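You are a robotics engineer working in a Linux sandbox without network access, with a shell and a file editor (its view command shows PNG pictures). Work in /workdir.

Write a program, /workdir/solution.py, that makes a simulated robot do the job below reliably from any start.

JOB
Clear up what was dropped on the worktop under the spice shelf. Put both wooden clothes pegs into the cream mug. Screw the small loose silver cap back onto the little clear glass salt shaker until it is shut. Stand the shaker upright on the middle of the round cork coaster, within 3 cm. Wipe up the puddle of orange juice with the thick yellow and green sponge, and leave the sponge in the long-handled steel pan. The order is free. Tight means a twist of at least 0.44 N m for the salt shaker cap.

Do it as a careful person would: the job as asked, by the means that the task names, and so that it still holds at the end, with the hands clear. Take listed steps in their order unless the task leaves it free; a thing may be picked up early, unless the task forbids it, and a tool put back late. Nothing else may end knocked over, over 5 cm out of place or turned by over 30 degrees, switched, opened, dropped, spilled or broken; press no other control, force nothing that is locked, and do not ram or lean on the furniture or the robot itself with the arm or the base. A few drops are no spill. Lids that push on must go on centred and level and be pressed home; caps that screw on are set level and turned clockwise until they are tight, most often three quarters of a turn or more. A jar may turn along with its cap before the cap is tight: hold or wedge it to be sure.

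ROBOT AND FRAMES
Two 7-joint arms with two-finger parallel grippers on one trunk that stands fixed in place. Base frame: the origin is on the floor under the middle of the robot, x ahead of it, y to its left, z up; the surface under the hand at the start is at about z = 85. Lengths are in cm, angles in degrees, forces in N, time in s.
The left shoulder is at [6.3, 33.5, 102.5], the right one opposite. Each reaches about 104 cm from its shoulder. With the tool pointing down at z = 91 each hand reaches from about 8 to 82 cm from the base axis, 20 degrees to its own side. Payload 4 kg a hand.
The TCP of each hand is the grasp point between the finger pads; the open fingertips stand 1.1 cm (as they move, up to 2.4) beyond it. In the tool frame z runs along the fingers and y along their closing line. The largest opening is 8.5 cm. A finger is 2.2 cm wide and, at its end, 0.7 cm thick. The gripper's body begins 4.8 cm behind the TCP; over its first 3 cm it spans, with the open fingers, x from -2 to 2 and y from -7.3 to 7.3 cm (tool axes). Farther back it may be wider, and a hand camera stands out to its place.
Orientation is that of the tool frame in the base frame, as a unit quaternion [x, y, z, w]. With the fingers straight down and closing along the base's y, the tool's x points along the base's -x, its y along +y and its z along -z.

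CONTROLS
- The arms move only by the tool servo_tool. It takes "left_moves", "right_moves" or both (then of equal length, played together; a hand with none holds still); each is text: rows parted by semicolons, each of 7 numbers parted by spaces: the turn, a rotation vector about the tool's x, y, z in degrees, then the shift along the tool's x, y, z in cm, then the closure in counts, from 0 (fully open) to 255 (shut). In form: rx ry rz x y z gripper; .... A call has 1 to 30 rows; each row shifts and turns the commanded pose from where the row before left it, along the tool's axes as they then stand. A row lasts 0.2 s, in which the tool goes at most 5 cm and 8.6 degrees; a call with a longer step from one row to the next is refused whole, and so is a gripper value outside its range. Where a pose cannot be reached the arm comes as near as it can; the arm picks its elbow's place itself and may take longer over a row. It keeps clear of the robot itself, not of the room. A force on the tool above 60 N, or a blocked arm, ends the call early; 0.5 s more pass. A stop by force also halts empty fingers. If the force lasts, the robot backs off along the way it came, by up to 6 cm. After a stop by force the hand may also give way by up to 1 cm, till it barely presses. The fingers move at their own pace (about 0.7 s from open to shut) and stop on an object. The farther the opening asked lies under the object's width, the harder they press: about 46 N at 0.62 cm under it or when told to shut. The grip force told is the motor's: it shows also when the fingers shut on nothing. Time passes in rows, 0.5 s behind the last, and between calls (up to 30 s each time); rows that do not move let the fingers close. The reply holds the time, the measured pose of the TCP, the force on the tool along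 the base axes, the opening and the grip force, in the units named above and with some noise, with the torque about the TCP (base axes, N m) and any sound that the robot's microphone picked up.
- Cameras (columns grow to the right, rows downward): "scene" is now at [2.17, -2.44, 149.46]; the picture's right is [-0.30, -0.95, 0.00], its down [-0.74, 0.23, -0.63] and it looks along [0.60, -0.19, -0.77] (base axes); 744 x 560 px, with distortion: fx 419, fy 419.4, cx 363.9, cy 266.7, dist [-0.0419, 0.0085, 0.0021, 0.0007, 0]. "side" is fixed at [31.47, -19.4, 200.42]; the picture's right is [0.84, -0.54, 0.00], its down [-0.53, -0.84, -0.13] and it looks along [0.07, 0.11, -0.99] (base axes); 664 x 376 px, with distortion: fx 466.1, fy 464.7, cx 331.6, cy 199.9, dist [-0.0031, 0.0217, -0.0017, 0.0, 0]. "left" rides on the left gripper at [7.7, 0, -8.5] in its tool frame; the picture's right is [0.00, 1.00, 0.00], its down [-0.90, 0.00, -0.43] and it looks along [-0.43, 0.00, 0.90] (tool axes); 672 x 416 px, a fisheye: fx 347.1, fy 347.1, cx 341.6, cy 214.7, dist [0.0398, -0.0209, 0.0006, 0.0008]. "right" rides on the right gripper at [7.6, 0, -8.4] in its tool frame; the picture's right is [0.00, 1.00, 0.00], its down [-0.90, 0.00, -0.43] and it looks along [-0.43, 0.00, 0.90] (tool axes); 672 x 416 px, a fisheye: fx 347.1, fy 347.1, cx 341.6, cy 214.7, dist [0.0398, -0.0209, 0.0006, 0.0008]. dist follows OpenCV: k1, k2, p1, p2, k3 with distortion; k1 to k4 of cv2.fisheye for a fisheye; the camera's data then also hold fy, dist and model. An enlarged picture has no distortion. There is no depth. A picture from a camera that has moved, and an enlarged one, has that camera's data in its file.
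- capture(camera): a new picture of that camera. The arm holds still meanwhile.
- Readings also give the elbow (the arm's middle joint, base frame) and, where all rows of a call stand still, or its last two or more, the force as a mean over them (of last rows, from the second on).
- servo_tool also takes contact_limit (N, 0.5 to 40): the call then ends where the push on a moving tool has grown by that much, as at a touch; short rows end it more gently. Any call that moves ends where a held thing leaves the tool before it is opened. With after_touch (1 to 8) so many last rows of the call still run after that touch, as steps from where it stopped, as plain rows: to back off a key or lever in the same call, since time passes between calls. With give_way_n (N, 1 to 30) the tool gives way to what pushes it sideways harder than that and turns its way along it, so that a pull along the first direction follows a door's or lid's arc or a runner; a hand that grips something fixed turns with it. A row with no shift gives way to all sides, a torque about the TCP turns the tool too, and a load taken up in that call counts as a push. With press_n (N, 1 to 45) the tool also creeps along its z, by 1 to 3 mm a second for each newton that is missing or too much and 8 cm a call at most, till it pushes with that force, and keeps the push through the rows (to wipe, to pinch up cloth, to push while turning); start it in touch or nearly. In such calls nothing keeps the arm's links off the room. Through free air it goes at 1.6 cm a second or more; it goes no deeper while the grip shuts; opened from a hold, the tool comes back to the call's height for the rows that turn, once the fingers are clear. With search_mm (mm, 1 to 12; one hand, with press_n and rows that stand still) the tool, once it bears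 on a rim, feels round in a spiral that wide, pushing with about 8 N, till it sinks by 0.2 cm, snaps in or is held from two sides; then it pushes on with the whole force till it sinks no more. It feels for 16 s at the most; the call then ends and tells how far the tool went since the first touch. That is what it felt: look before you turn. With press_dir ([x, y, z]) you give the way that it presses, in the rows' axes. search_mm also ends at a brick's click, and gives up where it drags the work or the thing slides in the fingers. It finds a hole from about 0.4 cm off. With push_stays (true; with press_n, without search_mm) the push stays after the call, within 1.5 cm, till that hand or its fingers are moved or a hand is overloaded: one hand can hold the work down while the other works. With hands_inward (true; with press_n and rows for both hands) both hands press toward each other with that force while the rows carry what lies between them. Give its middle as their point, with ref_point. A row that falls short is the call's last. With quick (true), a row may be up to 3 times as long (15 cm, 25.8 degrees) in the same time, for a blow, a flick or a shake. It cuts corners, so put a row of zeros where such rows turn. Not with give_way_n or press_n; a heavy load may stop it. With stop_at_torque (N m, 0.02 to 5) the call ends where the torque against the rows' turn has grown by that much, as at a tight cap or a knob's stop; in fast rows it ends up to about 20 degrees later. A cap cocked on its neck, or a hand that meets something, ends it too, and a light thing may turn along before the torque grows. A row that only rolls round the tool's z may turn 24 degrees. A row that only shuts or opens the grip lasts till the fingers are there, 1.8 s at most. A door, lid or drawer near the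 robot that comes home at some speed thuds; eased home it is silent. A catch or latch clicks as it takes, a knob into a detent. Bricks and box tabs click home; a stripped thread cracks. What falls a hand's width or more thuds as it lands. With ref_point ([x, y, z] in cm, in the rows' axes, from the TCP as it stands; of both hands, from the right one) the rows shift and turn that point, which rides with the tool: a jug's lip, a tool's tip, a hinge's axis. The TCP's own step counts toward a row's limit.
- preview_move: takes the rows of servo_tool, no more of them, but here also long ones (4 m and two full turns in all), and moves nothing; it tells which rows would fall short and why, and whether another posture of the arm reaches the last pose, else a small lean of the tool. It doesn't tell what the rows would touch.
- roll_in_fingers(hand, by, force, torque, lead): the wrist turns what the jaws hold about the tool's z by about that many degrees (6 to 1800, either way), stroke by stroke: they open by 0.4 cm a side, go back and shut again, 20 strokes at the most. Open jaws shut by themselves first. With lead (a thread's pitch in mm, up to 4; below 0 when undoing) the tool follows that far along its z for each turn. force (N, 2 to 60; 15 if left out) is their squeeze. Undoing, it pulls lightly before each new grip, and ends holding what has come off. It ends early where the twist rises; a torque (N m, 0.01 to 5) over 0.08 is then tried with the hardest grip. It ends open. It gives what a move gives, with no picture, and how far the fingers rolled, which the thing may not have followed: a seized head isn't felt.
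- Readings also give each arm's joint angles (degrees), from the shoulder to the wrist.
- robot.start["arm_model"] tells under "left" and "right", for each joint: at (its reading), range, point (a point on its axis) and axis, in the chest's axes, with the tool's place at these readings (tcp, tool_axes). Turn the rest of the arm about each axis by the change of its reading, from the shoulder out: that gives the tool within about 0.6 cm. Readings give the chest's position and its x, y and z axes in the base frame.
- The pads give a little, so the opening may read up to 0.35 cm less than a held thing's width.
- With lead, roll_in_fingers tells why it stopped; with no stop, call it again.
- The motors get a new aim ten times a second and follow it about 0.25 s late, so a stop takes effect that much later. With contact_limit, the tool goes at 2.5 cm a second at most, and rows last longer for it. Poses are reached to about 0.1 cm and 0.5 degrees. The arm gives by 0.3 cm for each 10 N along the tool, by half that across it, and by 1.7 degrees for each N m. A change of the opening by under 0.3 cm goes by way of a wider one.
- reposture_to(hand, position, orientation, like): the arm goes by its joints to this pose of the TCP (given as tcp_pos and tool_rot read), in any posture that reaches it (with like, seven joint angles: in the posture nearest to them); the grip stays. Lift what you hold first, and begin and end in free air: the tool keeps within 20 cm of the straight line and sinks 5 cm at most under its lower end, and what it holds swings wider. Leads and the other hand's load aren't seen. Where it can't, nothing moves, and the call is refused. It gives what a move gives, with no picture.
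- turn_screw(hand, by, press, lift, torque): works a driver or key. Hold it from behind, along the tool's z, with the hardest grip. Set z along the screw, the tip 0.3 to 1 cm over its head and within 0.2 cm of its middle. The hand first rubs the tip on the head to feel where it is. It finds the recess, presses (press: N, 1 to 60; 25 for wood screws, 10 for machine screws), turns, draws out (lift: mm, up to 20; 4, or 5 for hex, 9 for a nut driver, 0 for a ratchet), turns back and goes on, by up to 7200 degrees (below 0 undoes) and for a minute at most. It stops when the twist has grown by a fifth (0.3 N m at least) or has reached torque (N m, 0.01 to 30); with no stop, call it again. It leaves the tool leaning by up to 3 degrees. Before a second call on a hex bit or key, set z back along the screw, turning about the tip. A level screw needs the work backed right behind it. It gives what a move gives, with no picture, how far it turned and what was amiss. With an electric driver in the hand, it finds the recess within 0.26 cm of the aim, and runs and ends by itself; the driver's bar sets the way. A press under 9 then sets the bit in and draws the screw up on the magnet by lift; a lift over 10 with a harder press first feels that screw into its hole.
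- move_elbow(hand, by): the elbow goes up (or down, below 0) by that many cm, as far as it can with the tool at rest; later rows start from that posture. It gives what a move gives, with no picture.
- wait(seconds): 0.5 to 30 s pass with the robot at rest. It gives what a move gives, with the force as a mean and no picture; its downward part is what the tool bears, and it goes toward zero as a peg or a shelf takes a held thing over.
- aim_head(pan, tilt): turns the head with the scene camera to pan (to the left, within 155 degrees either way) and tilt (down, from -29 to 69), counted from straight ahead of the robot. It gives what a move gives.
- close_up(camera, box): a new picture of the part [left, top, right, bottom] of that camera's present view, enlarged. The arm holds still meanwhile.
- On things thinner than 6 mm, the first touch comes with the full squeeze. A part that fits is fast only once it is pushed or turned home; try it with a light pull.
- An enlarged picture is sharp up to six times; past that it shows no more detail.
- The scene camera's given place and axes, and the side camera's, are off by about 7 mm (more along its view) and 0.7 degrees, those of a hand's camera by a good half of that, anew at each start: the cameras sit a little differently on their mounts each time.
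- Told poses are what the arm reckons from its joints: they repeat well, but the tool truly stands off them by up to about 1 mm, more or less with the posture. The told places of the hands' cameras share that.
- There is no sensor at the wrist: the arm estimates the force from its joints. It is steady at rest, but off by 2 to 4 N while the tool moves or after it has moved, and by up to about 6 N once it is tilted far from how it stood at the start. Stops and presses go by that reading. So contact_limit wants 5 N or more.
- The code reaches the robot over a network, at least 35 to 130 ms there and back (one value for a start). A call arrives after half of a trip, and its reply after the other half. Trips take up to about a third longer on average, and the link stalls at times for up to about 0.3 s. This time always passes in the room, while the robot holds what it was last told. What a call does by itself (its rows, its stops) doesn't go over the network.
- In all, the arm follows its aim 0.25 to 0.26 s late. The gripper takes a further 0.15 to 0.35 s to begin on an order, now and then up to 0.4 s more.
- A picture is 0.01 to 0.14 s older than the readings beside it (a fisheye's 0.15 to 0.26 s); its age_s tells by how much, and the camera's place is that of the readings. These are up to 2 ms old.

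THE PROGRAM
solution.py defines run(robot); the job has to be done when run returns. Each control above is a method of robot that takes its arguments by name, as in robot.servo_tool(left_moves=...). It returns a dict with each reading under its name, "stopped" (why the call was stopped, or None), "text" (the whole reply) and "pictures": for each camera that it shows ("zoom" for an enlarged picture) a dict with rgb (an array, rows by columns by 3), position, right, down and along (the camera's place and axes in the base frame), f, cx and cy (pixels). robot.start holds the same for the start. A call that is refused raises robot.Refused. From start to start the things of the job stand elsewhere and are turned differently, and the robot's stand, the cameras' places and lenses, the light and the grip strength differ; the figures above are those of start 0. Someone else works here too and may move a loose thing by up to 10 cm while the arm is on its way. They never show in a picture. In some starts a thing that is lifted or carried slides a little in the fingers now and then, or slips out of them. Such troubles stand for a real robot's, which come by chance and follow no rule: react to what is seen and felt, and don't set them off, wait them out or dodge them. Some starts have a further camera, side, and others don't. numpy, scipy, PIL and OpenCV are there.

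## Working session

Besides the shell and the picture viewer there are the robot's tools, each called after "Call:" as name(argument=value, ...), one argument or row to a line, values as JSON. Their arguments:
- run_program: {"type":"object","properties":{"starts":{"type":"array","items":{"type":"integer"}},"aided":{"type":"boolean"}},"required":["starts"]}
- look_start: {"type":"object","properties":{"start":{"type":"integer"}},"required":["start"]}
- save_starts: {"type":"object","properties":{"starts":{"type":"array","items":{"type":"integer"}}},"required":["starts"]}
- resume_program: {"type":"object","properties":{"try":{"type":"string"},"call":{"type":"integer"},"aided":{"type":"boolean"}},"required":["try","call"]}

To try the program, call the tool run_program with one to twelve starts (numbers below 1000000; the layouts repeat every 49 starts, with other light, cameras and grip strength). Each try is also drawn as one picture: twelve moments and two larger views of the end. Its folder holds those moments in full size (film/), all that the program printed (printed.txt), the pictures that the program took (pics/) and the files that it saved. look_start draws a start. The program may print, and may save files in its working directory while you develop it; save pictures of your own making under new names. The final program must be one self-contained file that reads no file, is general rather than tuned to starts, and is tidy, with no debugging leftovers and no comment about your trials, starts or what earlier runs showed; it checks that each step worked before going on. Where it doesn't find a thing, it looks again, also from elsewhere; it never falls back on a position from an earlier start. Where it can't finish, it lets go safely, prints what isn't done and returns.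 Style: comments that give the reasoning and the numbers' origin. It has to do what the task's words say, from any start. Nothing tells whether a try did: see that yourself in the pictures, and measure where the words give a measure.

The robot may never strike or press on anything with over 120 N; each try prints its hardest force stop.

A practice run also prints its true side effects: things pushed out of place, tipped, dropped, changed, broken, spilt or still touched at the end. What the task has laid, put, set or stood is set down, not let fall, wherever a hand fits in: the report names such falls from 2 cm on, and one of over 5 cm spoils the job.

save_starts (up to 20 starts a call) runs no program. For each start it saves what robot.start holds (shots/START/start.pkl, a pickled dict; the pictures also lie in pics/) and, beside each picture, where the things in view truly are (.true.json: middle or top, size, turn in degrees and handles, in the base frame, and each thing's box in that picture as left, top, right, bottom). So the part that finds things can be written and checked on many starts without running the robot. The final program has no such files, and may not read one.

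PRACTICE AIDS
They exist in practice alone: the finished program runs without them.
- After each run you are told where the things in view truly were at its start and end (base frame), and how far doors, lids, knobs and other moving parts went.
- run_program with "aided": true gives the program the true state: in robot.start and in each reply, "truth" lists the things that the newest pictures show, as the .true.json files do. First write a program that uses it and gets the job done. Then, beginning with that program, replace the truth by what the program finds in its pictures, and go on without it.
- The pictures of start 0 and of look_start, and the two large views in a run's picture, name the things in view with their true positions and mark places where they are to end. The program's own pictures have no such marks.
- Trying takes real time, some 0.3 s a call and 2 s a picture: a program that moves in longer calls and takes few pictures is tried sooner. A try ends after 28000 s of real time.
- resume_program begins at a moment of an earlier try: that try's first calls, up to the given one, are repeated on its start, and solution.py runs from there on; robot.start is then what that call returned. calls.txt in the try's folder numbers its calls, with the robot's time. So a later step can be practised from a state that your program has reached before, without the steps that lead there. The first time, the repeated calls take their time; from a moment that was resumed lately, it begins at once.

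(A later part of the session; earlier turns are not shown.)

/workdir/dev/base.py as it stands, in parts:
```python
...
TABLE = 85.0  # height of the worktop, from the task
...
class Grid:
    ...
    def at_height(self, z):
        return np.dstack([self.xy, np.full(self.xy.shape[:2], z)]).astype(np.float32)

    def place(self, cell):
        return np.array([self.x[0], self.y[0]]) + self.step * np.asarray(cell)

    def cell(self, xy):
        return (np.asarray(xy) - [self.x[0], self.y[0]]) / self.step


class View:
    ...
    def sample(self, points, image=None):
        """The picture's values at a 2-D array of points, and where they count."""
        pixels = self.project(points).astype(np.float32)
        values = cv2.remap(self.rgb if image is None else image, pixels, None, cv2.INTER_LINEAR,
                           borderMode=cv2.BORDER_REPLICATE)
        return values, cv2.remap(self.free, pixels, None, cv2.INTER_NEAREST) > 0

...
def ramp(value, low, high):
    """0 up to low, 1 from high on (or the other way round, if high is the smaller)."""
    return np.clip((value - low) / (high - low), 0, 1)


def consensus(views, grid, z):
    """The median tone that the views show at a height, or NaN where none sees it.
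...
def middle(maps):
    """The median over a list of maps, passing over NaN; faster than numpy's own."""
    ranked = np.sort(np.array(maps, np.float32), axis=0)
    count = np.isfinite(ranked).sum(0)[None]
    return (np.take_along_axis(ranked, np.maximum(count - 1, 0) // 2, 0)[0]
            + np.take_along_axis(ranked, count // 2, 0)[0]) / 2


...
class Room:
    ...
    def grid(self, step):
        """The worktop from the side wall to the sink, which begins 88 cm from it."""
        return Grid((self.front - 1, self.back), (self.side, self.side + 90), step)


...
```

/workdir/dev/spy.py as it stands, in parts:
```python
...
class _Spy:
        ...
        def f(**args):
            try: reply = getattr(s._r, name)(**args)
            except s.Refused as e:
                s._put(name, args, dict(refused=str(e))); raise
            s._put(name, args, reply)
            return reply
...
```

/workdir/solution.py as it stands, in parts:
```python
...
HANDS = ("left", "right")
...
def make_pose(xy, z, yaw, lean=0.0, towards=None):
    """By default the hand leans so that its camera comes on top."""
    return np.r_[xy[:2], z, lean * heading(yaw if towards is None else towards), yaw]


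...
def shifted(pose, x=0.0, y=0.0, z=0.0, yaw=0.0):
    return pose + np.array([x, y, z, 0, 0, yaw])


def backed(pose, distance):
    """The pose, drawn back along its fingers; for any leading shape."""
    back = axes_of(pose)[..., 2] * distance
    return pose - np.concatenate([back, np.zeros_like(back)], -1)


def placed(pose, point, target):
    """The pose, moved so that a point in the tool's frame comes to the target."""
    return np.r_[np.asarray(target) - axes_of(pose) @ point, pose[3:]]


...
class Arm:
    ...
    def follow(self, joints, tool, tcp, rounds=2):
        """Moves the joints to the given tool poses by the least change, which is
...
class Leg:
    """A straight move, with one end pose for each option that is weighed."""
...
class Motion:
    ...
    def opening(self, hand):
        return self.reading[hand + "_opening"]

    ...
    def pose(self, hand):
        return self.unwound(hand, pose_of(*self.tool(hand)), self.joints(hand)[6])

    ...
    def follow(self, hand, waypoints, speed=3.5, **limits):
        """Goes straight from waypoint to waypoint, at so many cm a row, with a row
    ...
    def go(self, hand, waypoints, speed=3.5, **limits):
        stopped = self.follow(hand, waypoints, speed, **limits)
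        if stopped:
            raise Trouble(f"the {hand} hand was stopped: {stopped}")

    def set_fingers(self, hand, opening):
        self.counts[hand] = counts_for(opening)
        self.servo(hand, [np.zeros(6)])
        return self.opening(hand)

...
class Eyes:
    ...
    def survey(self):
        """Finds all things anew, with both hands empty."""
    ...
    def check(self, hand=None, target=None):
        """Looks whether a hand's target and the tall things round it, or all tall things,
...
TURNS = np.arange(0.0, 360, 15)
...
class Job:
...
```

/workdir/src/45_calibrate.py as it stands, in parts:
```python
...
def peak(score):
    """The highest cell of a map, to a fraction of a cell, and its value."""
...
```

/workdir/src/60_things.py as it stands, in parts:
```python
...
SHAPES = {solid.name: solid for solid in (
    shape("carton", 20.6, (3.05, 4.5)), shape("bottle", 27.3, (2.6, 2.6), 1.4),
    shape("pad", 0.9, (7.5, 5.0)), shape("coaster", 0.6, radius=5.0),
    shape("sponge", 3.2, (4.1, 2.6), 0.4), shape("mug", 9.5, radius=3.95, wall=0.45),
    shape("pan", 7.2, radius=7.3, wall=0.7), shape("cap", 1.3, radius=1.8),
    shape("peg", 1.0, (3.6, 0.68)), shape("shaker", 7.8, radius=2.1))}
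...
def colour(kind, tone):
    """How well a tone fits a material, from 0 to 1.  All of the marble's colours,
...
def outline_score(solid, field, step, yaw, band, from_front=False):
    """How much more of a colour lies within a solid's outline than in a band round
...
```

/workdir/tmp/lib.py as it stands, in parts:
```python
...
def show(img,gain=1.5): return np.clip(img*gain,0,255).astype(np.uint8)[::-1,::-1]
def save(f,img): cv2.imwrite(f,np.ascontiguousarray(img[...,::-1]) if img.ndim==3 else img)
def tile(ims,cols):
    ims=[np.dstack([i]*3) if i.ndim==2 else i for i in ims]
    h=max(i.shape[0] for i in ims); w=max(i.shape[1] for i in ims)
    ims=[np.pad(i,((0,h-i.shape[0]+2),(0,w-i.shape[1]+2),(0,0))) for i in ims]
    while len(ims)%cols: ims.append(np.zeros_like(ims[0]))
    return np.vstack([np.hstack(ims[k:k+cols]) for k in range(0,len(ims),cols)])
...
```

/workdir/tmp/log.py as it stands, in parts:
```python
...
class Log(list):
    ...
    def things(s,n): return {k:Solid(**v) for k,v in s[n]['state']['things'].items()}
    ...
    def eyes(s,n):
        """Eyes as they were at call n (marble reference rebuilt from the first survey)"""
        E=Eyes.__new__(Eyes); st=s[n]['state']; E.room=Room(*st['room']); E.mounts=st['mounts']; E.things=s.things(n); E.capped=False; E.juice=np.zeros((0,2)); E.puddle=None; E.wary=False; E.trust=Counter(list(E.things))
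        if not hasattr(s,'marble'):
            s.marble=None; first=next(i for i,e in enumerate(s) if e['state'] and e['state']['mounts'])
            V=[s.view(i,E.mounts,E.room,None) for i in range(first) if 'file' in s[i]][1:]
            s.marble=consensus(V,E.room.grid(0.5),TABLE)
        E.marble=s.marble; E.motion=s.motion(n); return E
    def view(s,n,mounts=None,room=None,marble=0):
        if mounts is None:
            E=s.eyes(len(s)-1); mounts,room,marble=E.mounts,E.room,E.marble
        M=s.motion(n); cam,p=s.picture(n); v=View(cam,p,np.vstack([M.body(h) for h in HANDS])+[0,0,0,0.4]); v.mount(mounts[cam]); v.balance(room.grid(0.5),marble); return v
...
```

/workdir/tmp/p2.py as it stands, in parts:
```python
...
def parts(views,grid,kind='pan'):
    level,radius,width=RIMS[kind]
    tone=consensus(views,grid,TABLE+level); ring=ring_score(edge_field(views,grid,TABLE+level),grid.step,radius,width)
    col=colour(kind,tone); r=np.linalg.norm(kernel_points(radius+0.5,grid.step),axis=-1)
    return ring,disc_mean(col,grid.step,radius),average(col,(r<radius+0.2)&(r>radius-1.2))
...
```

```bash
cd /workdir/tmp; export OMP_NUM_THREADS=1; cat ../runs/031_start11/printed.txt | cut -c1-140; python3 - <<'E'
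from log import *
L=Log('031_start11'); E=L.eyes(len(L)-1)
first=next(i for i,e in enumerate(L) if e['state'] and e['state']['mounts'])
V=[L.view(i) for i in range(first) if 'file' in L[i]][1:]
g=E.room.grid(0.1); t=consensus(V,g,TABLE)
rgb=middle([np.where(s[...,None],c,np.nan) for c,s in (v.sample(g.at_height(TABLE)) for v in V)])
ims=[show(np.nan_to_num(rgb),2.0),show(np.nan_to_num(colour('juice',t))*255,1)]
save('o.png',tile(ims,2)); print(E.room); print({k:(v.xy.round(1).tolist(),round(v.yaw)) for k,v in L.things(first+12).items()})
for x in L[0]['reply']['truth']: print({k:x[k] for k in x if k in('name','centre','size','yaw','top')})
p=g.cell([62.7,-0.6]).astype(int); print(np.nanpercentile(t[p[0]-10:p[0]+10,p[1]-10:p[1]+10].reshape(-1,3),[10,50,90],axis=0))
E
```

```text
[49] 69 s: put the peg 1 into the mug.
[70] 108 s: put the peg 2 into the mug.
[93] 176 s: wipe up the juice and leave the sponge in the pan.
[93] Trouble: the juice has not been found.
[134] 226 s: screw the cap onto the shaker.
[150] Trouble: no hand has a way to take the cap.
[150] 256 s: wipe up the juice and leave the sponge in the pan.
[150] Trouble: the juice has not been found.
[259] 380 s: put the peg 1 into the mug.
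[266] Trouble: the peg 1 is not in the right hand.
[307] 442 s: put the peg 1 into the mug.
[314] Trouble: the peg 1 is not in the right hand.
[364] 510 s: screw the cap onto the shaker.
[460] 699 s: stand the shaker on the coaster.
[484] 745 s: put the peg 1 into the mug.
[491] Trouble: the peg 1 is not in the right hand.
[517] 789 s: wipe up the juice and leave the sponge in the pan.
[517] Trouble: the juice has not been found.
Room(back=85.25, side=-54.5)
{'carton': ([47.2, 3.1], 0), 'bottle': ([77.6, 15.0], 0), 'pad': ([37.1, 25.7], -2), 'coaster': ([35.3, -44.4], 0), 'sponge': ([75.6, -11.4], 86), 'mug': ([69.7, 28.8], 186), 'pan': ([64.4, -17.8], 261), 'cap': ([39.0, 12.7], 0), 'peg 1': ([60.8, 10.8], 32), 'peg 2': ([31.1, -12.9], 10), 'shaker': ([39.2, -9.4], 0)}
{'name': 'clothes peg', 'centre': [60.9, 10.3, 85.5], 'size': [7.2, 0.9, 1.0], 'yaw': 34.0}
{'name': 'mug', 'centre': [67.8, 28.5, 89.7], 'size': [11.6, 7.8, 9.5], 'yaw': -169.0}
{'name': 'clothes peg', 'centre': [31.0, -13.2, 85.5], 'size': [7.2, 0.9, 1.0], 'yaw': 11.0}
{'name': 'salt shaker', 'centre': [39.2, -9.4, 88.9], 'size': [4.2, 4.2, 7.8], 'yaw': 72.0}
{'name': 'coaster', 'top': [35.2, -44.5, 85.6], 'size': [8.0, 8.0], 'yaw': 114.0}
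{'name': 'sponge', 'centre': [47.8, 2.4, 86.6]}
{'name': 'milk pan', 'centre': [63.0, -25.3, 89.9], 'size': [28.8, 14.5, 9.8], 'yaw': -98.0}
{'name': 'salt shaker cap', 'centre': [39.0, 12.7, 85.7], 'size': [3.6, 3.6, 1.3], 'yaw': -90.0}
{'name': 'clothes peg leg', 'centre': [31.6, -12.5, 85.5]}
{'name': 'scouring pad', 'centre': [37.0, 25.7, 85.5], 'size': [15.0, 10.0, 0.9], 'yaw': -2.0}
{'name': 'spice jar', 'centre': [68.7, -16.0, 137.2], 'size': [5.7, 5.7, 6.4], 'yaw': -90.0}
{'name': 'coaster', 'centre': [35.2, -44.5, 85.3], 'size': [10.0, 10.0, 0.6], 'yaw': 114.0}
{'name': 'spice jar', 'centre': [69.7, -25.0, 137.2], 'size': [5.7, 5.7, 6.4], 'yaw': -50.0}
{'name': 'jar lid', 'centre': [68.7, -16.0, 141.4], 'size': [6.4, 6.4, 3.0], 'yaw': -90.0}
{'name': 'lid', 'centre': [77.5, -11.3, 105.1], 'size': [2.7, 2.7, 1.1], 'yaw': -90.0}
{'name': 'jar lid', 'centre': [69.7, -25.0, 141.4], 'size': [6.4, 6.4, 3.0], 'yaw': -50.0}
[[0.41 0.53 0.37]
 [0.41 0.56 0.39]
 [0.42 0.57 0.4 ]]
```

View /workdir/tmp/o.png

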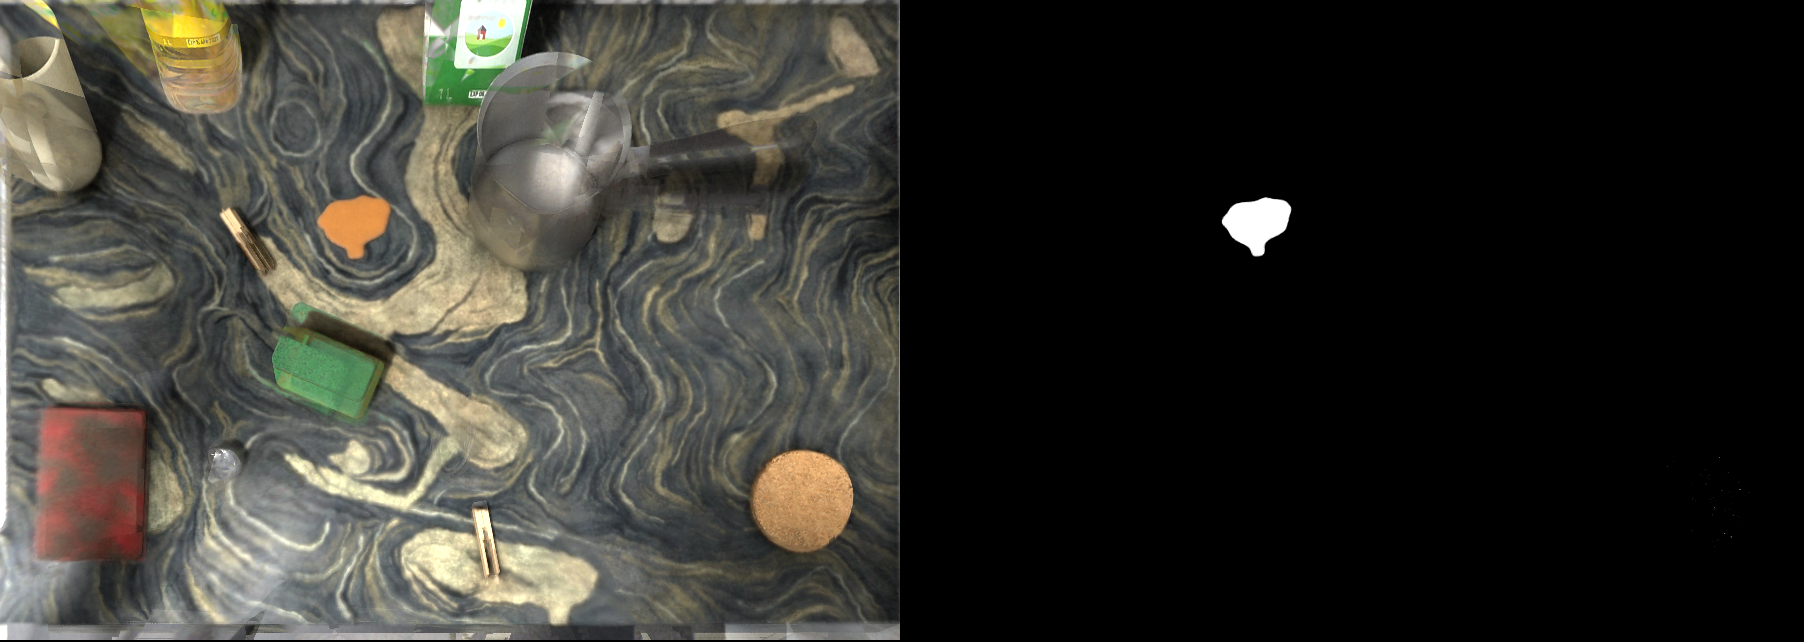

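```bash
cd /workdir/tmp; export OMP_NUM_THREADS=1; cat > surv.py <<'E'
# survey views of a logged run: list of (first call, last call, views)
from log import *
def surveys(L):
    E=L.eyes(len(L)-1); out=[]; cur=[]
    for n,e in enumerate(L):
        if 'file' in e and 'survey' in e['stack'] and 'find_open_shaker' not in e['stack'] and 'find_shut_shaker' not in e['stack']:
            if e['name']=='capture' and e['args']['camera']=='scene':
                cur=[]; out.append(cur)
            cur.append(n)
    return E,[s for s in out if len(s)>8]
def views_of(L,E,calls): return [L.view(n,E.mounts,E.room,E.marble) for n in calls]
E
python3 - <<'E'
from surv import *
ims=[]
for run in sorted(os.listdir('../runs')):
    if not run.startswith('03'): continue
    L=Log(run); E,S=surveys(L); V=views_of(L,E,S[0][1:7])
    lid=[x for e in L[:30] for x in e['reply'].get('truth',[]) if x['name']=='lid']
    c=L.things(S[0][-1]+12).get('carton')
    xy=c.xy if c and c.xy[0]>60 else np.array([77.5,-11.3])
    P=np.array([[[xy[0]-3.0,xy[1]-y,TABLE+z] for y in np.arange(-8,8,0.1)] for z in np.arange(26,-2,-0.1)])
    rgb=middle([np.where(s[...,None],c_,np.nan) for c_,s in (v.sample(P) for v in V)])
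    im=np.clip(np.nan_to_num(rgb)*1.3,0,255).astype(np.uint8)
    for z in(5,10,15,20): im[int((26-z)*10),:8]=255,0,0
    ims.append(im); print(run,xy.round(1),lid[0]['centre'] if lid else None,E.room)
save('o.png',tile(ims,9))
E
```

```text
030_start0 [ 77.1 -18. ] [77.5, -17.7, 105.1] Room(back=85.25, side=-54.75)
030_start1 [ 75.3 -14.2] [82.5, 15.0, 111.7] Room(back=89.75, side=-54.5)
030_start2 [ 77.  -17.4] [77.5, -17.0, 105.1] Room(back=85.0, side=-54.75)
030_start4 [ 75.7 -14.2] [76.1, -14.0, 105.1] Room(back=89.75, side=-54.5)
030_start5 [ 73.3 -14.2] [77.5, 15.0, 111.7] Room(back=85.0, side=-54.75)
030_start6 [ 79.2 -13.9] [82.5, 15.0, 111.7] Room(back=90.0, side=-54.75)
031_start10 [ 77.1 -22.9] [77.5, 10.0, 111.7] Room(back=85.0, side=-59.75)
031_start11 [ 77.5 -11.3] [77.5, -11.3, 105.1] Room(back=85.25, side=-54.5)
031_start12 [ 70.5 -19.3] [70.9, -19.0, 105.1] Room(back=84.75, side=-59.75)
031_start15 [ 77.5 -11.3] [70.3, -9.0, 105.1] Room(back=85.0, side=-49.75)
031_start16 [ 82.  -22.7] [82.5, -22.4, 105.1] Room(back=89.75, side=-59.75)
031_start25 [ 84.1 -19.3] [84.3, -19.0, 105.1] Room(back=100.0, side=-59.75)
031_start26 [ 77.1 -16.5] [77.5, -16.3, 105.1] Room(back=85.25, side=-54.5)
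031_start27 [ 77.3 -11.7] [77.5, -11.5, 105.1] Room(back=85.0, side=-54.75)
031_start29 [ 70.4 -14.2] [77.5, 15.0, 111.7] Room(back=84.75, side=-54.75)
031_start7 [ 72.8 -14.3] [73.3, -14.0, 105.1] Room(back=85.0, side=-54.75)
031_start8 [ 71.4 -14.4] [71.8, -14.0, 105.1] Room(back=85.0, side=-54.75)
031_start9 [ 77.1 -22.6] [77.5, -22.4, 105.1] Room(back=85.0, side=-59.75)
```

View /workdir/tmp/o.png

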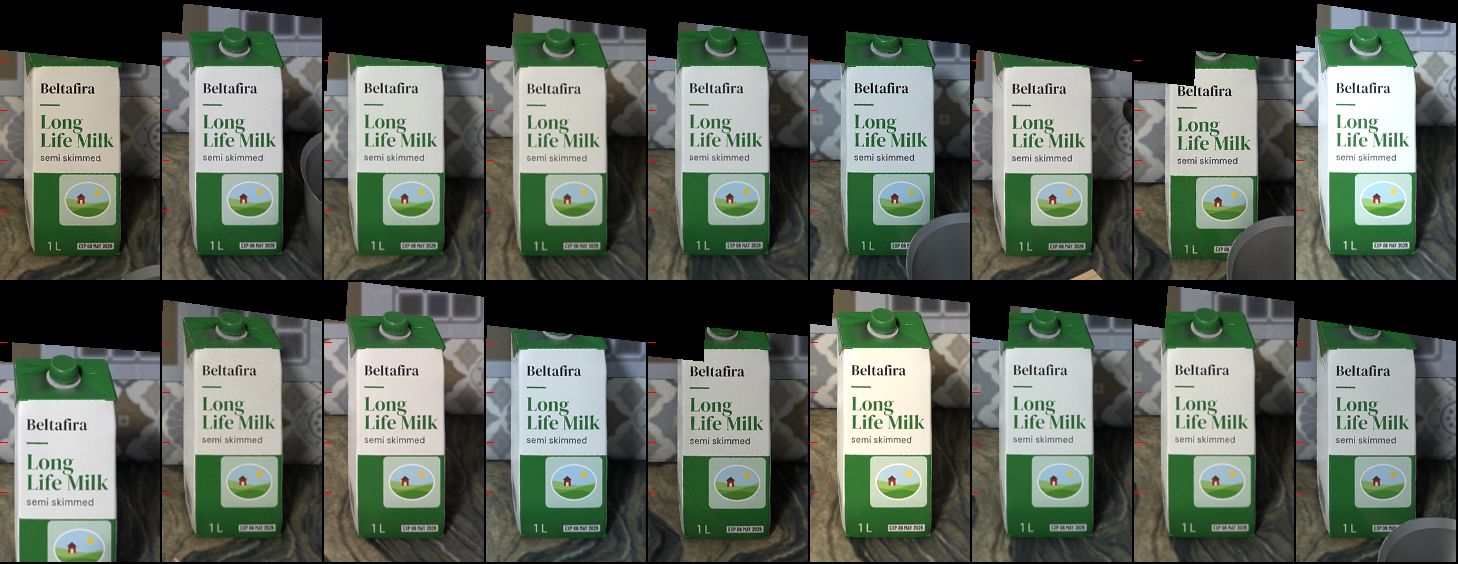

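```bash
cd /workdir/tmp; export OMP_NUM_THREADS=1; cat > t11.py <<'E'
from surv import *
def white(tone):
    r,y,l=np.moveaxis(tone,-1,0); return ramp(l,0.2,0.7)*ramp(r,-0.15,-0.07)
for run in sorted(os.listdir('../runs')):
    if not run.startswith('03'): continue
    L=Log(run); E,S=surveys(L)
    lid=[x['centre'] for e in L[:60] for x in e['reply'].get('truth',[]) if x['name']=='lid' and x['centre'][2]<107][0]
    for s in (S[0],S[-1]):
      A=views_of(L,E,s); g=E.room.grid(0.2); o=run
      for V in (A[1:7],A,A[:7]):
        so=SHAPES['carton']; parts=[]
        for lev,f in((0.7,lambda t:colour('carton',t)),(9.0,white),(19.4,lambda t:colour('carton',t))):
            parts.append(outline_score(so,f(consensus(V,g,TABLE+lev)),0.2,0,1.2,True))
        sc=np.nan_to_num(parts).mean(0); d=np.linalg.norm(g.xy-lid[:2],axis=-1)
        c,v=peak(sc); i=np.unravel_index(sc.argmax(),sc.shape)
        o+=' | %.2f %s err %s false %.2f'%(v,np.array([p[i] for p in parts]).round(1),(g.place(c)-lid[:2]).round(1),sc[d>6].max())
      print(o)
E
python3 t11.py
```

```text
030_start0 | 0.66 [0.7 0.5 0.7] err [-0.6 -0. ] false 0.28 | 0.70 [0.7 0.5 0.8] err [-0.4 -0.1] false 0.28 | 0.68 [0.7 0.5 0.8] err [-0.6 -0.1] false 0.28
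030_start0 | 0.66 [0.7 0.5 0.7] err [-0.6 -0. ] false 0.28 | 0.70 [0.8 0.5 0.8] err [-0.4 -0.1] false 0.24 | 0.67 [0.7 0.5 0.8] err [-0.6 -0.1] false 0.26
030_start1 | 0.72 [0.7 0.6 0.8] err [-0.6  0. ] false 0.23 | 0.72 [0.8 0.6 0.8] err [-0.6 -0. ] false 0.21 | 0.71 [0.7 0.6 0.8] err [-0.6  0. ] false 0.23
030_start1 | 0.72 [0.7 0.6 0.9] err [-0.6  0. ] false 0.24 | 0.72 [0.8 0.5 0.8] err [-0.5 -0. ] false 0.23 | 0.72 [0.7 0.6 0.9] err [-0.6  0. ] false 0.25
030_start2 | 0.66 [0.7 0.5 0.8] err [-0.5 -0.1] false 0.26 | 0.69 [0.7 0.5 0.8] err [-0.4 -0.2] false 0.22 | 0.67 [0.7 0.5 0.8] err [-0.6 -0.1] false 0.23
030_start2 | 0.65 [0.7 0.5 0.8] err [-0.6 -0.1] false 0.25 | 0.67 [0.7 0.5 0.8] err [-0.5 -0.2] false 0.23 | 0.67 [0.7 0.5 0.8] err [-0.6 -0.1] false 0.23
030_start4 | 0.69 [0.6 0.6 0.9] err [-0.6  0.1] false 0.24 | 0.73 [0.8 0.5 0.9] err [-0.4  0. ] false 0.24 | 0.69 [0.6 0.6 0.9] err [-0.6  0.1] false 0.24
030_start4 | 0.69 [0.6 0.6 0.9] err [-0.6  0.1] false 0.24 | 0.71 [0.8 0.5 0.9] err [-0.4  0. ] false 0.24 | 0.69 [0.6 0.6 0.9] err [-0.6  0.1] false 0.24
030_start5 | 0.69 [0.7 0.6 0.8] err [-0.5  0.1] false 0.25 | 0.73 [0.8 0.5 0.9] err [-0.3  0. ] false 0.27 | 0.70 [0.7 0.6 0.8] err [-0.5  0.1] false 0.25
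030_start5 | 0.69 [0.7 0.5 0.8] err [-0.5  0.1] false 0.24 | 0.70 [0.7 0.5 0.8] err [-0.4  0. ] false 0.26 | 0.70 [0.7 0.5 0.8] err [-0.5  0.1] false 0.23
030_start6 | 0.64 [0.6 0.6 0.8] err [-0.6  0.1] false 0.23 | 0.68 [0.6 0.6 0.8] err [-0.3  0. ] false 0.22 | 0.64 [0.5 0.6 0.8] err [-0.5  0.1] false 0.24
030_start6 | 0.62 [0.5 0.5 0.8] err [-0.6  0.1] false 0.24 | 0.68 [0.6 0.6 0.9] err [-0.4  0.1] false 0.23 | 0.64 [0.5 0.6 0.8] err [-0.6  0.1] false 0.24
031_start10 | 0.65 [0.7 0.5 0.8] err [-0.5  0. ] false 0.28 | 0.67 [0.7 0.5 0.8] err [-0.4 -0. ] false 0.23 | 0.66 [0.7 0.5 0.8] err [-0.6 -0. ] false 0.27
031_start10 | 0.65 [0.7 0.5 0.8] err [-0.6  0. ] false 0.27 | 0.67 [0.7 0.5 0.8] err [-0.4 -0. ] false 0.27 | 0.66 [0.7 0.5 0.8] err [-0.6  0. ] false 0.26
031_start11 | 0.62 [0.6 0.5 0.8] err [-0.6  0. ] false 0.28 | 0.66 [0.6 0.5 0.9] err [-0.3  0. ] false 0.24 | 0.62 [0.5 0.5 0.8] err [-0.5  0.1] false 0.28
031_start11 | 0.62 [0.6 0.5 0.8] err [-0.6  0. ] false 0.23 | 0.64 [0.5 0.6 0.8] err [-0.4  0.1] false 0.24 | 0.62 [0.5 0.5 0.8] err [-0.5  0.1] false 0.25
031_start12 | 0.66 [0.7 0.5 0.8] err [-0.5  0.1] false 0.23 | 0.71 [0.8 0.5 0.9] err [-0.4 -0. ] false 0.23 | 0.67 [0.7 0.5 0.8] err [-0.5  0.1] false 0.27
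031_start12 | 0.66 [0.7 0.5 0.8] err [-0.5  0.1] false 0.23 | 0.72 [0.8 0.5 0.9] err [-0.4  0. ] false 0.23 | 0.66 [0.7 0.5 0.8] err [-0.5  0.1] false 0.27
031_start15 | 0.64 [0.6 0.6 0.8] err [-0.4 -0.1] false 0.34 | 0.70 [0.7 0.6 0.9] err [-0.3 -0.1] false 0.33 | 0.64 [0.6 0.6 0.8] err [-0.4 -0. ] false 0.34
031_start15 | 0.62 [0.7 0.6 0.6] err [ 2.7 -3.8] false 0.41 | 0.63 [0.7 0.5 0.7] err [ 2.7 -3.8] false 0.43 | 0.62 [0.7 0.6 0.7] err [ 2.7 -3.8] false 0.41
031_start16 | 0.64 [0.7 0.5 0.7] err [-0.7  0. ] false 0.31 | 0.65 [0.7 0.5 0.8] err [-0.4 -0. ] false 0.24 | 0.64 [0.6 0.5 0.8] err [-0.6  0. ] false 0.31
031_start16 | 0.64 [0.7 0.5 0.7] err [-0.7  0. ] false 0.31 | 0.65 [0.7 0.5 0.8] err [-0.4 -0. ] false 0.24 | 0.64 [0.6 0.5 0.8] err [-0.6  0. ] false 0.31
031_start25 | 0.69 [0.7 0.6 0.8] err [-0.5 -0. ] false 0.31 | 0.70 [0.8 0.6 0.8] err [-0.2 -0.1] false 0.26 | 0.69 [0.7 0.6 0.8] err [-0.5 -0. ] false 0.31
031_start25 | 0.69 [0.7 0.6 0.8] err [-0.5 -0. ] false 0.32 | 0.72 [0.8 0.5 0.8] err [-0.2 -0.1] false 0.28 | 0.69 [0.7 0.6 0.8] err [-0.5 -0. ] false 0.32
031_start26 | 0.67 [0.7 0.5 0.8] err [-0.6  0. ] false 0.27 | 0.70 [0.8 0.5 0.8] err [-0.4 -0. ] false 0.26 | 0.67 [0.7 0.5 0.8] err [-0.6  0. ] false 0.26
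031_start26 | 0.67 [0.7 0.5 0.8] err [-0.6  0. ] false 0.27 | 0.70 [0.8 0.5 0.8] err [-0.4 -0. ] false 0.26 | 0.67 [0.7 0.5 0.8] err [-0.6  0. ] false 0.26
031_start27 | 0.71 [0.8 0.6 0.8] err [-0.5 -0.1] false 0.27 | 0.72 [0.8 0.6 0.8] err [-0.2 -0.1] false 0.24 | 0.70 [0.8 0.6 0.8] err [-0.5 -0.1] false 0.27
031_start27 | 0.70 [0.8 0.6 0.8] err [-0.5 -0.1] false 0.23 | 0.73 [0.8 0.6 0.9] err [-0.3 -0.1] false 0.24 | 0.70 [0.8 0.6 0.8] err [-0.5 -0.1] false 0.25
031_start29 | 0.69 [0.8 0.5 0.8] err [-0.5  0. ] false 0.27 | 0.71 [0.8 0.5 0.8] err [-0.3 -0. ] false 0.27 | 0.69 [0.8 0.5 0.8] err [-0.5  0. ] false 0.27
031_start29 | 0.69 [0.8 0.5 0.8] err [-0.5  0. ] false 0.25 | 0.71 [0.8 0.5 0.9] err [-0.2 -0. ] false 0.24 | 0.69 [0.8 0.5 0.8] err [-0.5  0. ] false 0.24
031_start7 | 0.68 [0.7 0.5 0.8] err [-0.6 -0.1] false 0.23 | 0.71 [0.8 0.5 0.8] err [-0.4 -0.2] false 0.24 | 0.68 [0.7 0.5 0.8] err [-0.6 -0.1] false 0.24
031_start7 | 0.68 [0.7 0.5 0.8] err [-0.6 -0.1] false 0.25 | 0.70 [0.8 0.5 0.8] err [-0.5 -0. ] false 0.24 | 0.67 [0.7 0.5 0.8] err [-0.6 -0. ] false 0.25
031_start8 | 0.68 [0.7 0.5 0.8] err [-0.5 -0.1] false 0.25 | 0.72 [0.8 0.5 0.8] err [-0.4 -0.2] false 0.23 | 0.68 [0.7 0.5 0.8] err [-0.5 -0.1] false 0.25
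031_start8 | 0.68 [0.7 0.5 0.8] err [-0.5 -0.1] false 0.25 | 0.72 [0.8 0.5 0.9] err [-0.4 -0.2] false 0.21 | 0.68 [0.7 0.5 0.8] err [-0.5 -0.1] false 0.25
031_start9 | 0.63 [0.6 0.5 0.8] err [-0.5  0.1] false 0.31 | 0.68 [0.7 0.5 0.8] err [-0.4  0. ] false 0.26 | 0.64 [0.6 0.5 0.8] err [-0.5  0.1] false 0.27
031_start9 | 0.63 [0.6 0.5 0.8] err [-0.5  0.1] false 0.31 | 0.67 [0.7 0.5 0.8] err [-0.4  0. ] false 0.26 | 0.64 [0.6 0.5 0.8] err [-0.5  0.1] false 0.28
```

```bash
cd /workdir/tmp; export OMP_NUM_THREADS=1; for r in 16 26; do cat ../runs/031_start$r/printed.txt | cut -c1-170; done; cat t6.py; python3 t6.py shaker $(ls ../runs | grep -E '^03') 2>&1 | cut -c1-400
```

```text
[53] 69 s: put the peg 1 into the mug.
[74] 126 s: put the peg 2 into the mug.
[97] 169 s: wipe up the juice and leave the sponge in the pan.
[134] 247 s: screw the cap onto the shaker.
[148] Trouble: the left hand met something on its way in: stopped in row 4 (left hand): the force on the tool changed by as much as was asked; the commanded pose now lies
[154] Trouble: the left hand met something on its way in: stopped in row 4 (left hand): the force on the tool changed by as much as was asked; the commanded pose now lies
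[160] Trouble: the left hand met something on its way in: stopped in row 4 (left hand): the force on the tool changed by as much as was asked; the commanded pose now lies
[166] Trouble: the left hand met something on its way in: stopped in row 4 (left hand): the force on the tool changed by as much as was asked; the commanded pose now lies
[172] Trouble: the left hand met something on its way in: stopped in row 4 (left hand): the force on the tool changed by as much as was asked; the commanded pose now lies
[178] Trouble: the left hand met something on its way in: stopped in row 4 (left hand): the force on the tool changed by as much as was asked; the commanded pose now lies
[178] Not done: screw the cap onto the shaker.
[53] 75 s: put the peg 1 into the mug.
[86] 144 s: put the peg 2 into the mug.
[108] 194 s: wipe up the juice and leave the sponge in the pan.
[145] 286 s: screw the cap onto the shaker.
[159] Trouble: the left hand met something on its way in: stopped in row 3 (left hand): the force on the tool changed by as much as was asked; the commanded pose now lies
[165] Trouble: the left hand met something on its way in: stopped in row 3 (left hand): the force on the tool changed by as much as was asked; the commanded pose now lies
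[171] Trouble: the left hand met something on its way in: stopped in row 3 (left hand): the force on the tool changed by as much as was asked; the commanded pose now lies
[177] Trouble: the left hand met something on its way in: stopped in row 4 (left hand): the force on the tool changed by as much as was asked; the commanded pose now lies
[183] Trouble: the left hand met something on its way in: stopped in row 4 (left hand): the force on the tool changed by as much as was asked; the commanded pose now lies
[189] Trouble: the left hand met something on its way in: stopped in row 3 (left hand): the force on the tool changed by as much as was asked; the commanded pose now lies
[189] Not done: screw the cap onto the shaker.
from log import *
# every carry: opening, and the held thing's true place in the tool frame
kinds=sys.argv[1].split(',')
for run in sys.argv[2:]:
    L=Log(run); TT=truths(L); cur={}
    for n,e in enumerate(L):
        H=e['state'].get('holds',{}) if e['state'] else {}
        for h in HANDS:
            if h in H and kind_of(H[h]['solid']['name']) in kinds:
                k=kind_of(H[h]['solid']['name']); M=L.motion(n); p,R=M.tool(h)
                if h not in cur:
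                    t=min(TT[n][k],key=lambda t:np.linalg.norm(t[0]-p[:2])); P=H[h]['pose']
                    cur[h]=['%s %d %s %s L%.0f F%.0f w%.2f in%s:'%(run,n,k,h[0],np.linalg.norm(P[3:5]),e['R'][h+'_gripper_force'],H[h]['width'],((np.r_[t[0],t[1]]-P[:3])@axes_of(P)).round(1))]
                s='%.2f'%M.opening(h)
                if 'file' in e:
                    T=[t for t in e['reply'].get('truth',[]) if NAMES.get(t['name'])==k and 'centre' in t]
                    if T:
                        t=min(T,key=lambda t:np.linalg.norm(np.array(t['centre'])-p))
                        if np.linalg.norm(np.array(t['centre'])-p)<9: s='%s'%((np.array(t['centre'])-p)@R).round(1)+('t%s'%t['tilt'] if 'tilt' in t and k!='peg' else '')
                if s!=cur[h][-1]: cur[h].append(s)
            elif h in cur: print(' '.join(cur.pop(h))[:330])
    for h in cur: print(' '.join(cur[h])[:330])
030_start0 322 shaker l L60 F46 w3.68 in[-0.7 -0.1  1. ]: 3.68 [-0.6 -0.1  1. ]t0 3.68 [-0.6  0.   1. ]t0
030_start1 200 shaker r L40 F44 w3.77 in[-0.4  0.2  1.4]: 3.77 [-0.4  0.   1.4]t0 3.77 [-0.4 -0.   1.4]t0
030_start2 535 shaker l L40 F41 w3.67 in[-0.6 -0.1  1.3]: 3.67 3.65 [-0.8 -0.   1.6]t1 3.65 [-0.9 -0.   1.7]t1
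030_start4 203 shaker l L40 F36 w3.71 in[-0.5  0.2  1.4]: 3.71 [-0.5  0.   1.4]t0 3.71 [-0.5 -0.   1.5]t0
030_start5 221 shaker l L40 F37 w3.72 in[-0.5 -0.   1.4]: 3.72 [-0.4 -0.   1.4]t0 3.72 [-0.5  0.   1.4]t0
030_start6 206 shaker l L60 F42 w3.63 in[-0.7  0.1  1. ]: 3.63 [-0.8  0.   1. ]t0 [-0.7  0.   1. ]t0 3.63 [-0.7  0.   1. ]t0
031_start10 290 shaker l L60 F34 w3.68 in[-0.7 -0.1  1. ]: 3.60 [-1.  -0.   0.9]t1 3.60 [-1. -0.  1.]t0
031_start11 142 shaker l L40 F33 w3.72 in[-0.4  0.   1.4]: 3.72 [-0.4  0.   1.4]t0 3.72
031_start11 376 shaker r L20 F33 w3.72 in[-0.2 -0.   1.5]: 3.72 [-0.1  0.   1.6]t0 3.72
031_start11 470 shaker r L20 F32 w3.68 in[-0.3  0.1  1.5]: 3.68 [-0.3 -0.   1.5]t0 3.68 [-0.3  0.   1.5]t0
031_start12 267 shaker l L40 F35 w3.71 in[-0.4  0.   1.2]: 3.71 [-0.5  0.1  1.2]t0 3.71 [-0.5  0.   1.2]t0
031_start15 331 shaker l L40 F38 w3.72 in[-0.6 -0.   1.3]: 3.72 [-0.4 -0.1  1.3]t0 3.72 [-0.4 -0.1  1.3]t0
031_start16 142 shaker l L40 F40 w3.72 in[-0.5 -0.3  1.3]: 3.40 [-1.9  0.   1.9]t5 3.40 [-1.9 -0.   2. ]t4 3.40 [-2.  -0.   1.9]t4 3.40 [-2.   0.   1.9]t4 [-1.9  0.   1.8]t4 3.40 [-1.9 -0.   1.8]t4 3.40 [-2.  -0.   1.9]t4 3.40
031_start25 278 shaker r L40 F42 w3.67 in[-0.6 -0.1  1.4]: 3.67 [-0.5  0.   1.3]t0 3.67 [-0.6  0.1  1.4]t0
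031_start26 153 shaker l L40 F45 w3.72 in[-0.5 -0.1  1.3]: 3.72 3.46 [-1.5 -0.   2.6]t0 [-1.4  0.   2.7]t0 3.46 [-1.4 -0.1  2.7]t0 3.46 [-1.4 -0.   2.7]t0 3.46 [-1.5 -0.1  2.6]t0 3.46 [-1.4 -0.   2.6]t1 3.46 [-1.4 -0.   2.6]t1 3.46
031_start27 304 shaker r L40 F40 w3.74 in[-0.5 -0.   1.3]: 3.74 [-0.5  0.1  1.3]t0 3.74 [-0.5  0.   1.3]t0
031_start29 217 shaker l L40 F41 w3.75 in[-0.2  0.1  1.4]: 3.75 [-0.2 -0.1  1.5]t0 3.75 [-0.2 -0.   1.4]t1 [-0.2 -0.   1.5]t1
031_start7 213 shaker l L40 F38 w3.68 in[-0.3 -0.1  1.6]: 3.68 [-0.4  0.   1.5]t0 3.68 [-0.4  0.   1.6]t0
031_start8 212 shaker l L40 F36 w3.76 in[-0.3 -0.2  1.5]: 3.76 [-0.4  0.1  1.4]t0 3.76 [-0.4  0.1  1.4]t0
031_start9 201 shaker l L40 F44 w3.72 in[-0.5  0.1  1.4]: 3.72 3.67 [-0.6 -0.   1.4]t0 [-0.5 -0.   1.5]t0 3.67 [-0.5  0.   1.4]t0 [-0.5  0.1  1.4]t0 3.67
031_start9 312 shaker l L40 F43 w3.67 in[-0.4 -0.   1.5]: 3.67 [-0.4 -0.   1.5]t0 3.67 [-0.4  0.1  1.5]t0
```

```bash
cd /workdir/tmp; export OMP_NUM_THREADS=1; python3 log.py 031_start16 140 150 | cut -c1-180; python3 log.py 031_start26 151 161 | cut -c1-180; python3 - <<'E'
from log import *
for r,ns in(('031_start16',(141,142,143)),('031_start26',(153,154,155))):
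    L=Log(r)
    for n in ns: print(r,n,[l for l in L[n]['reply'].get('text','').split('\n') if not l.startswith(('right','chest','head','left_j','left_e','left_tool'))])
E
```

```text
140 273s sv trace<feel_to<pick l [ 60.  -21.9  90.2  10.2 -38.6 -75.3] o6.52 F[2. 0. 1.]
141 275s sv set_fingers<pick<make_room_for_capping l [ 60.  -22.   90.2  10.1 -38.6 -75.1] o3.72 F[1. 0. 1.]
142 277s sv trace<carry<pick l [ 60.2 -21.8  91.8  10.3 -38.5 -74.8] o3.40 F[-0.  1.  0.]
143 278s sv trace<carry<approach l [ 56.4 -24.3  91.7   9.9 -38.7 -75.3] o3.40 F[1. 1. 2.]
144 278s capture check<approach<drop 165_scene.png
145 278s capture check<approach<drop 166_left.png
146 280s sv trace<carry<approach l [ 56.5 -24.4  91.8  10.1 -38.6 -75.1] o3.40 F[1. 2. 2.]
147 281s sv trace<feel_to<drop l [ 56.5 -24.4  91.8  10.5 -38.8 -75.2] o3.40 F[0. 1. 2.] STOP stopped in row 4 (left hand): the force on the tool changed by as much as was asked; t
148 282s sv trace<travel<park r [ 41.  -36.  113.   -0.2   0.   -0.2] o7.24 F[-1. -0.  0.]
149 284s sv trace<carry<approach l [ 60.  -22.1  91.8  10.1 -38.7 -75.1] o3.40 F[ 1. -1.  1.]
151 317s sv trace<feel_to<pick l [ 57.4  -8.8  90.2  10.2 -38.3 -75.1] o6.65 F[1. 0. 2.]
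152 319s sv set_fingers<pick<make_room_for_capping l [ 57.4  -8.8  90.2  10.3 -38.8 -75. ] o3.72 F[1. 0. 1.]
153 320s sv trace<carry<pick l [ 57.4  -8.7  91.7  10.4 -38.7 -74.9] o3.72 F[ 1. -0.  1.]
154 321s sv trace<carry<approach l [ 52.1  -9.1  91.8  10.4 -38.7 -74.9] o3.46 F[1. 1. 3.]
155 321s capture check<approach<drop 176_scene.png
156 321s capture check<approach<drop 177_left.png
157 323s sv trace<carry<approach l [ 52.2  -9.1  91.8  10.1 -38.8 -75.5] o3.46 F[1. 1. 4.]
158 324s sv trace<feel_to<drop l [ 52.2  -9.1  91.8  10.1 -38.8 -75.6] o3.46 F[-0.  1.  3.] STOP stopped in row 3 (left hand): the force on the tool changed by as much as was asked
159 325s sv trace<travel<park r [ 41.  -36.  113.    0.   -0.2   0. ] o7.18 F[ 1. -1. -0.]
160 326s sv trace<carry<approach l [ 57.3  -8.9  91.8  10.3 -38.8 -75. ] o3.46 F[-0. -0.  4.]
031_start16 141 ['t: 275.3', 'left_tcp_pos: [59.96, -22.02, 90.22]', 'left_contact_force: [0.9, 0.3, 0.9]', 'left_mean force: [1.32, 0.09, 1.19]', 'left_wrist_torque: [0.04, -0.09, 0.15]', 'left_opening: 3.72', 'left_gripper_force: 41.4', "left joints allow a turn about the tool's z of: [170.0, -250.0]"]
031_start16 142 ['t: 277.2', 'left_tcp_pos: [60.2, -21.84, 91.75]', 'left_contact_force: [-0.2, 0.6, 0.3]', 'left_wrist_torque: [0.0, -0.31, 0.13]', 'left_opening: 3.4', 'left_gripper_force: 40.3', "left joints allow a turn about the tool's z of: [170.0, -250.0]"]
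031_start16 143 ['t: 278.5', 'left_tcp_pos: [56.38, -24.31, 91.71]', 'left_contact_force: [0.7, 1.0, 2.0]', 'left_wrist_torque: [0.32, -0.08, 0.16]', 'left_opening: 3.4', 'left_gripper_force: 40.7', "left joints allow a turn about the tool's z of: [180.0, -250.0]"]
031_start26 153 ['t: 319.8', 'left_tcp_pos: [57.36, -8.66, 91.74]', 'left_contact_force: [1.0, -0.1, 1.0]', 'left_wrist_torque: [0.07, 0.24, -0.09]', 'left_opening: 3.72', 'left_gripper_force: 45.0', "left joints allow a turn about the tool's z of: [170.0, -270.0]"]
031_start26 154 ['t: 321.2', 'left_tcp_pos: [52.14, -9.07, 91.83]', 'left_contact_force: [0.8, 1.4, 2.6]', 'left_wrist_torque: [-0.09, 0.18, -0.03]', 'left_opening: 3.46', 'left_gripper_force: 44.3', "left joints allow a turn about the tool's z of: [190.0, -280.0]"]
031_start26 155 ['taken']
```

```bash
cd /workdir; cat build.sh; cp solution.py tmp/solution_031.py; cat > dev/exp_shaker.py <<'E'

def run(robot):
    np.set_printoptions(precision=2, suppress=True, linewidth=200)
    job = Job(robot); E, M, H = job.eyes, job.motion, job.hands
    E.survey(); shaker = E.things["shaker"]
    hand = None
    for rep in range(3):
      for height, lean, asked in ((4.6, 40, 0), (3.6, 40, 0), (3.0, 40, 0), (3.0, 20, 0), (3.3, 60, 0), (4.6, 40, 3.4), (3.0, 40, 3.5)):
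        poses = np.array([placed(make_pose(shaker.xy, 0, yaw, lean), [0, 0, 0.8], np.r_[shaker.xy, TABLE + height]) for yaw in TURNS])
        legs = [Leg(shifted(backed(poses, 7.0), z=2.0), 6.6), Leg(poses, 6.6, touching=("shaker", "worktop")), Leg(shifted(poses, z=2, x=-3), 4.5, None, ("worktop",), ("shaker",))]
        plans = [p for p in (M.plan(h, legs) for h in ([hand] if hand else HANDS)) if p]
        if not plans:
            print("no plan", height, lean); continue
        plan = min(plans, key=lambda p: p.cost); hand = plan.hand
        M.set_fingers(hand, 6.6); M.go(hand, plan.route); P = plan.poses[1]
        M.follow(hand, P, 1.0)
        o = [M.set_fingers(hand, asked)]; F = M.reading[hand + "_gripper_force"]
        for q in ([shifted(P, z=1.5)], [shifted(P, z=1.5, x=-3), shifted(P, z=1.5)], [shifted(P, z=1.5, x=-3), shifted(P, z=1.5)] * 3):
            M.follow(hand, np.array(q), 3.0 if len(q) > 1 else 1.0); o.append(M.opening(hand))
        M.follow(hand, shifted(P, z=-0.3), 0.5, contact_limit=7)
        print(hand, "h", height, "lean", lean, "asked", asked, "F %.0f" % F, np.array(o), "touch at %.2f" % (M.pose(hand)[2] - P[2]), "yaw %.0f" % P[5])
        M.set_fingers(hand, 6.6); M.follow(hand, plan.poses[0], 2.0)
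        if o[-1] < 3.55:
            E.check(hand, "shaker"); shaker = E.things["shaker"]
E
cat src/[0-9]*.py dev/exp_shaker.py > solution.py
```

```text
#!/bin/sh
cd /workdir && cat src/[0-9]*.py > solution.py
if [ "$1" = dev ]; then cat dev/spy.py >> solution.py; fi
python3 -c "import ast;ast.parse(open('solution.py').read())" && wc solution.py
```

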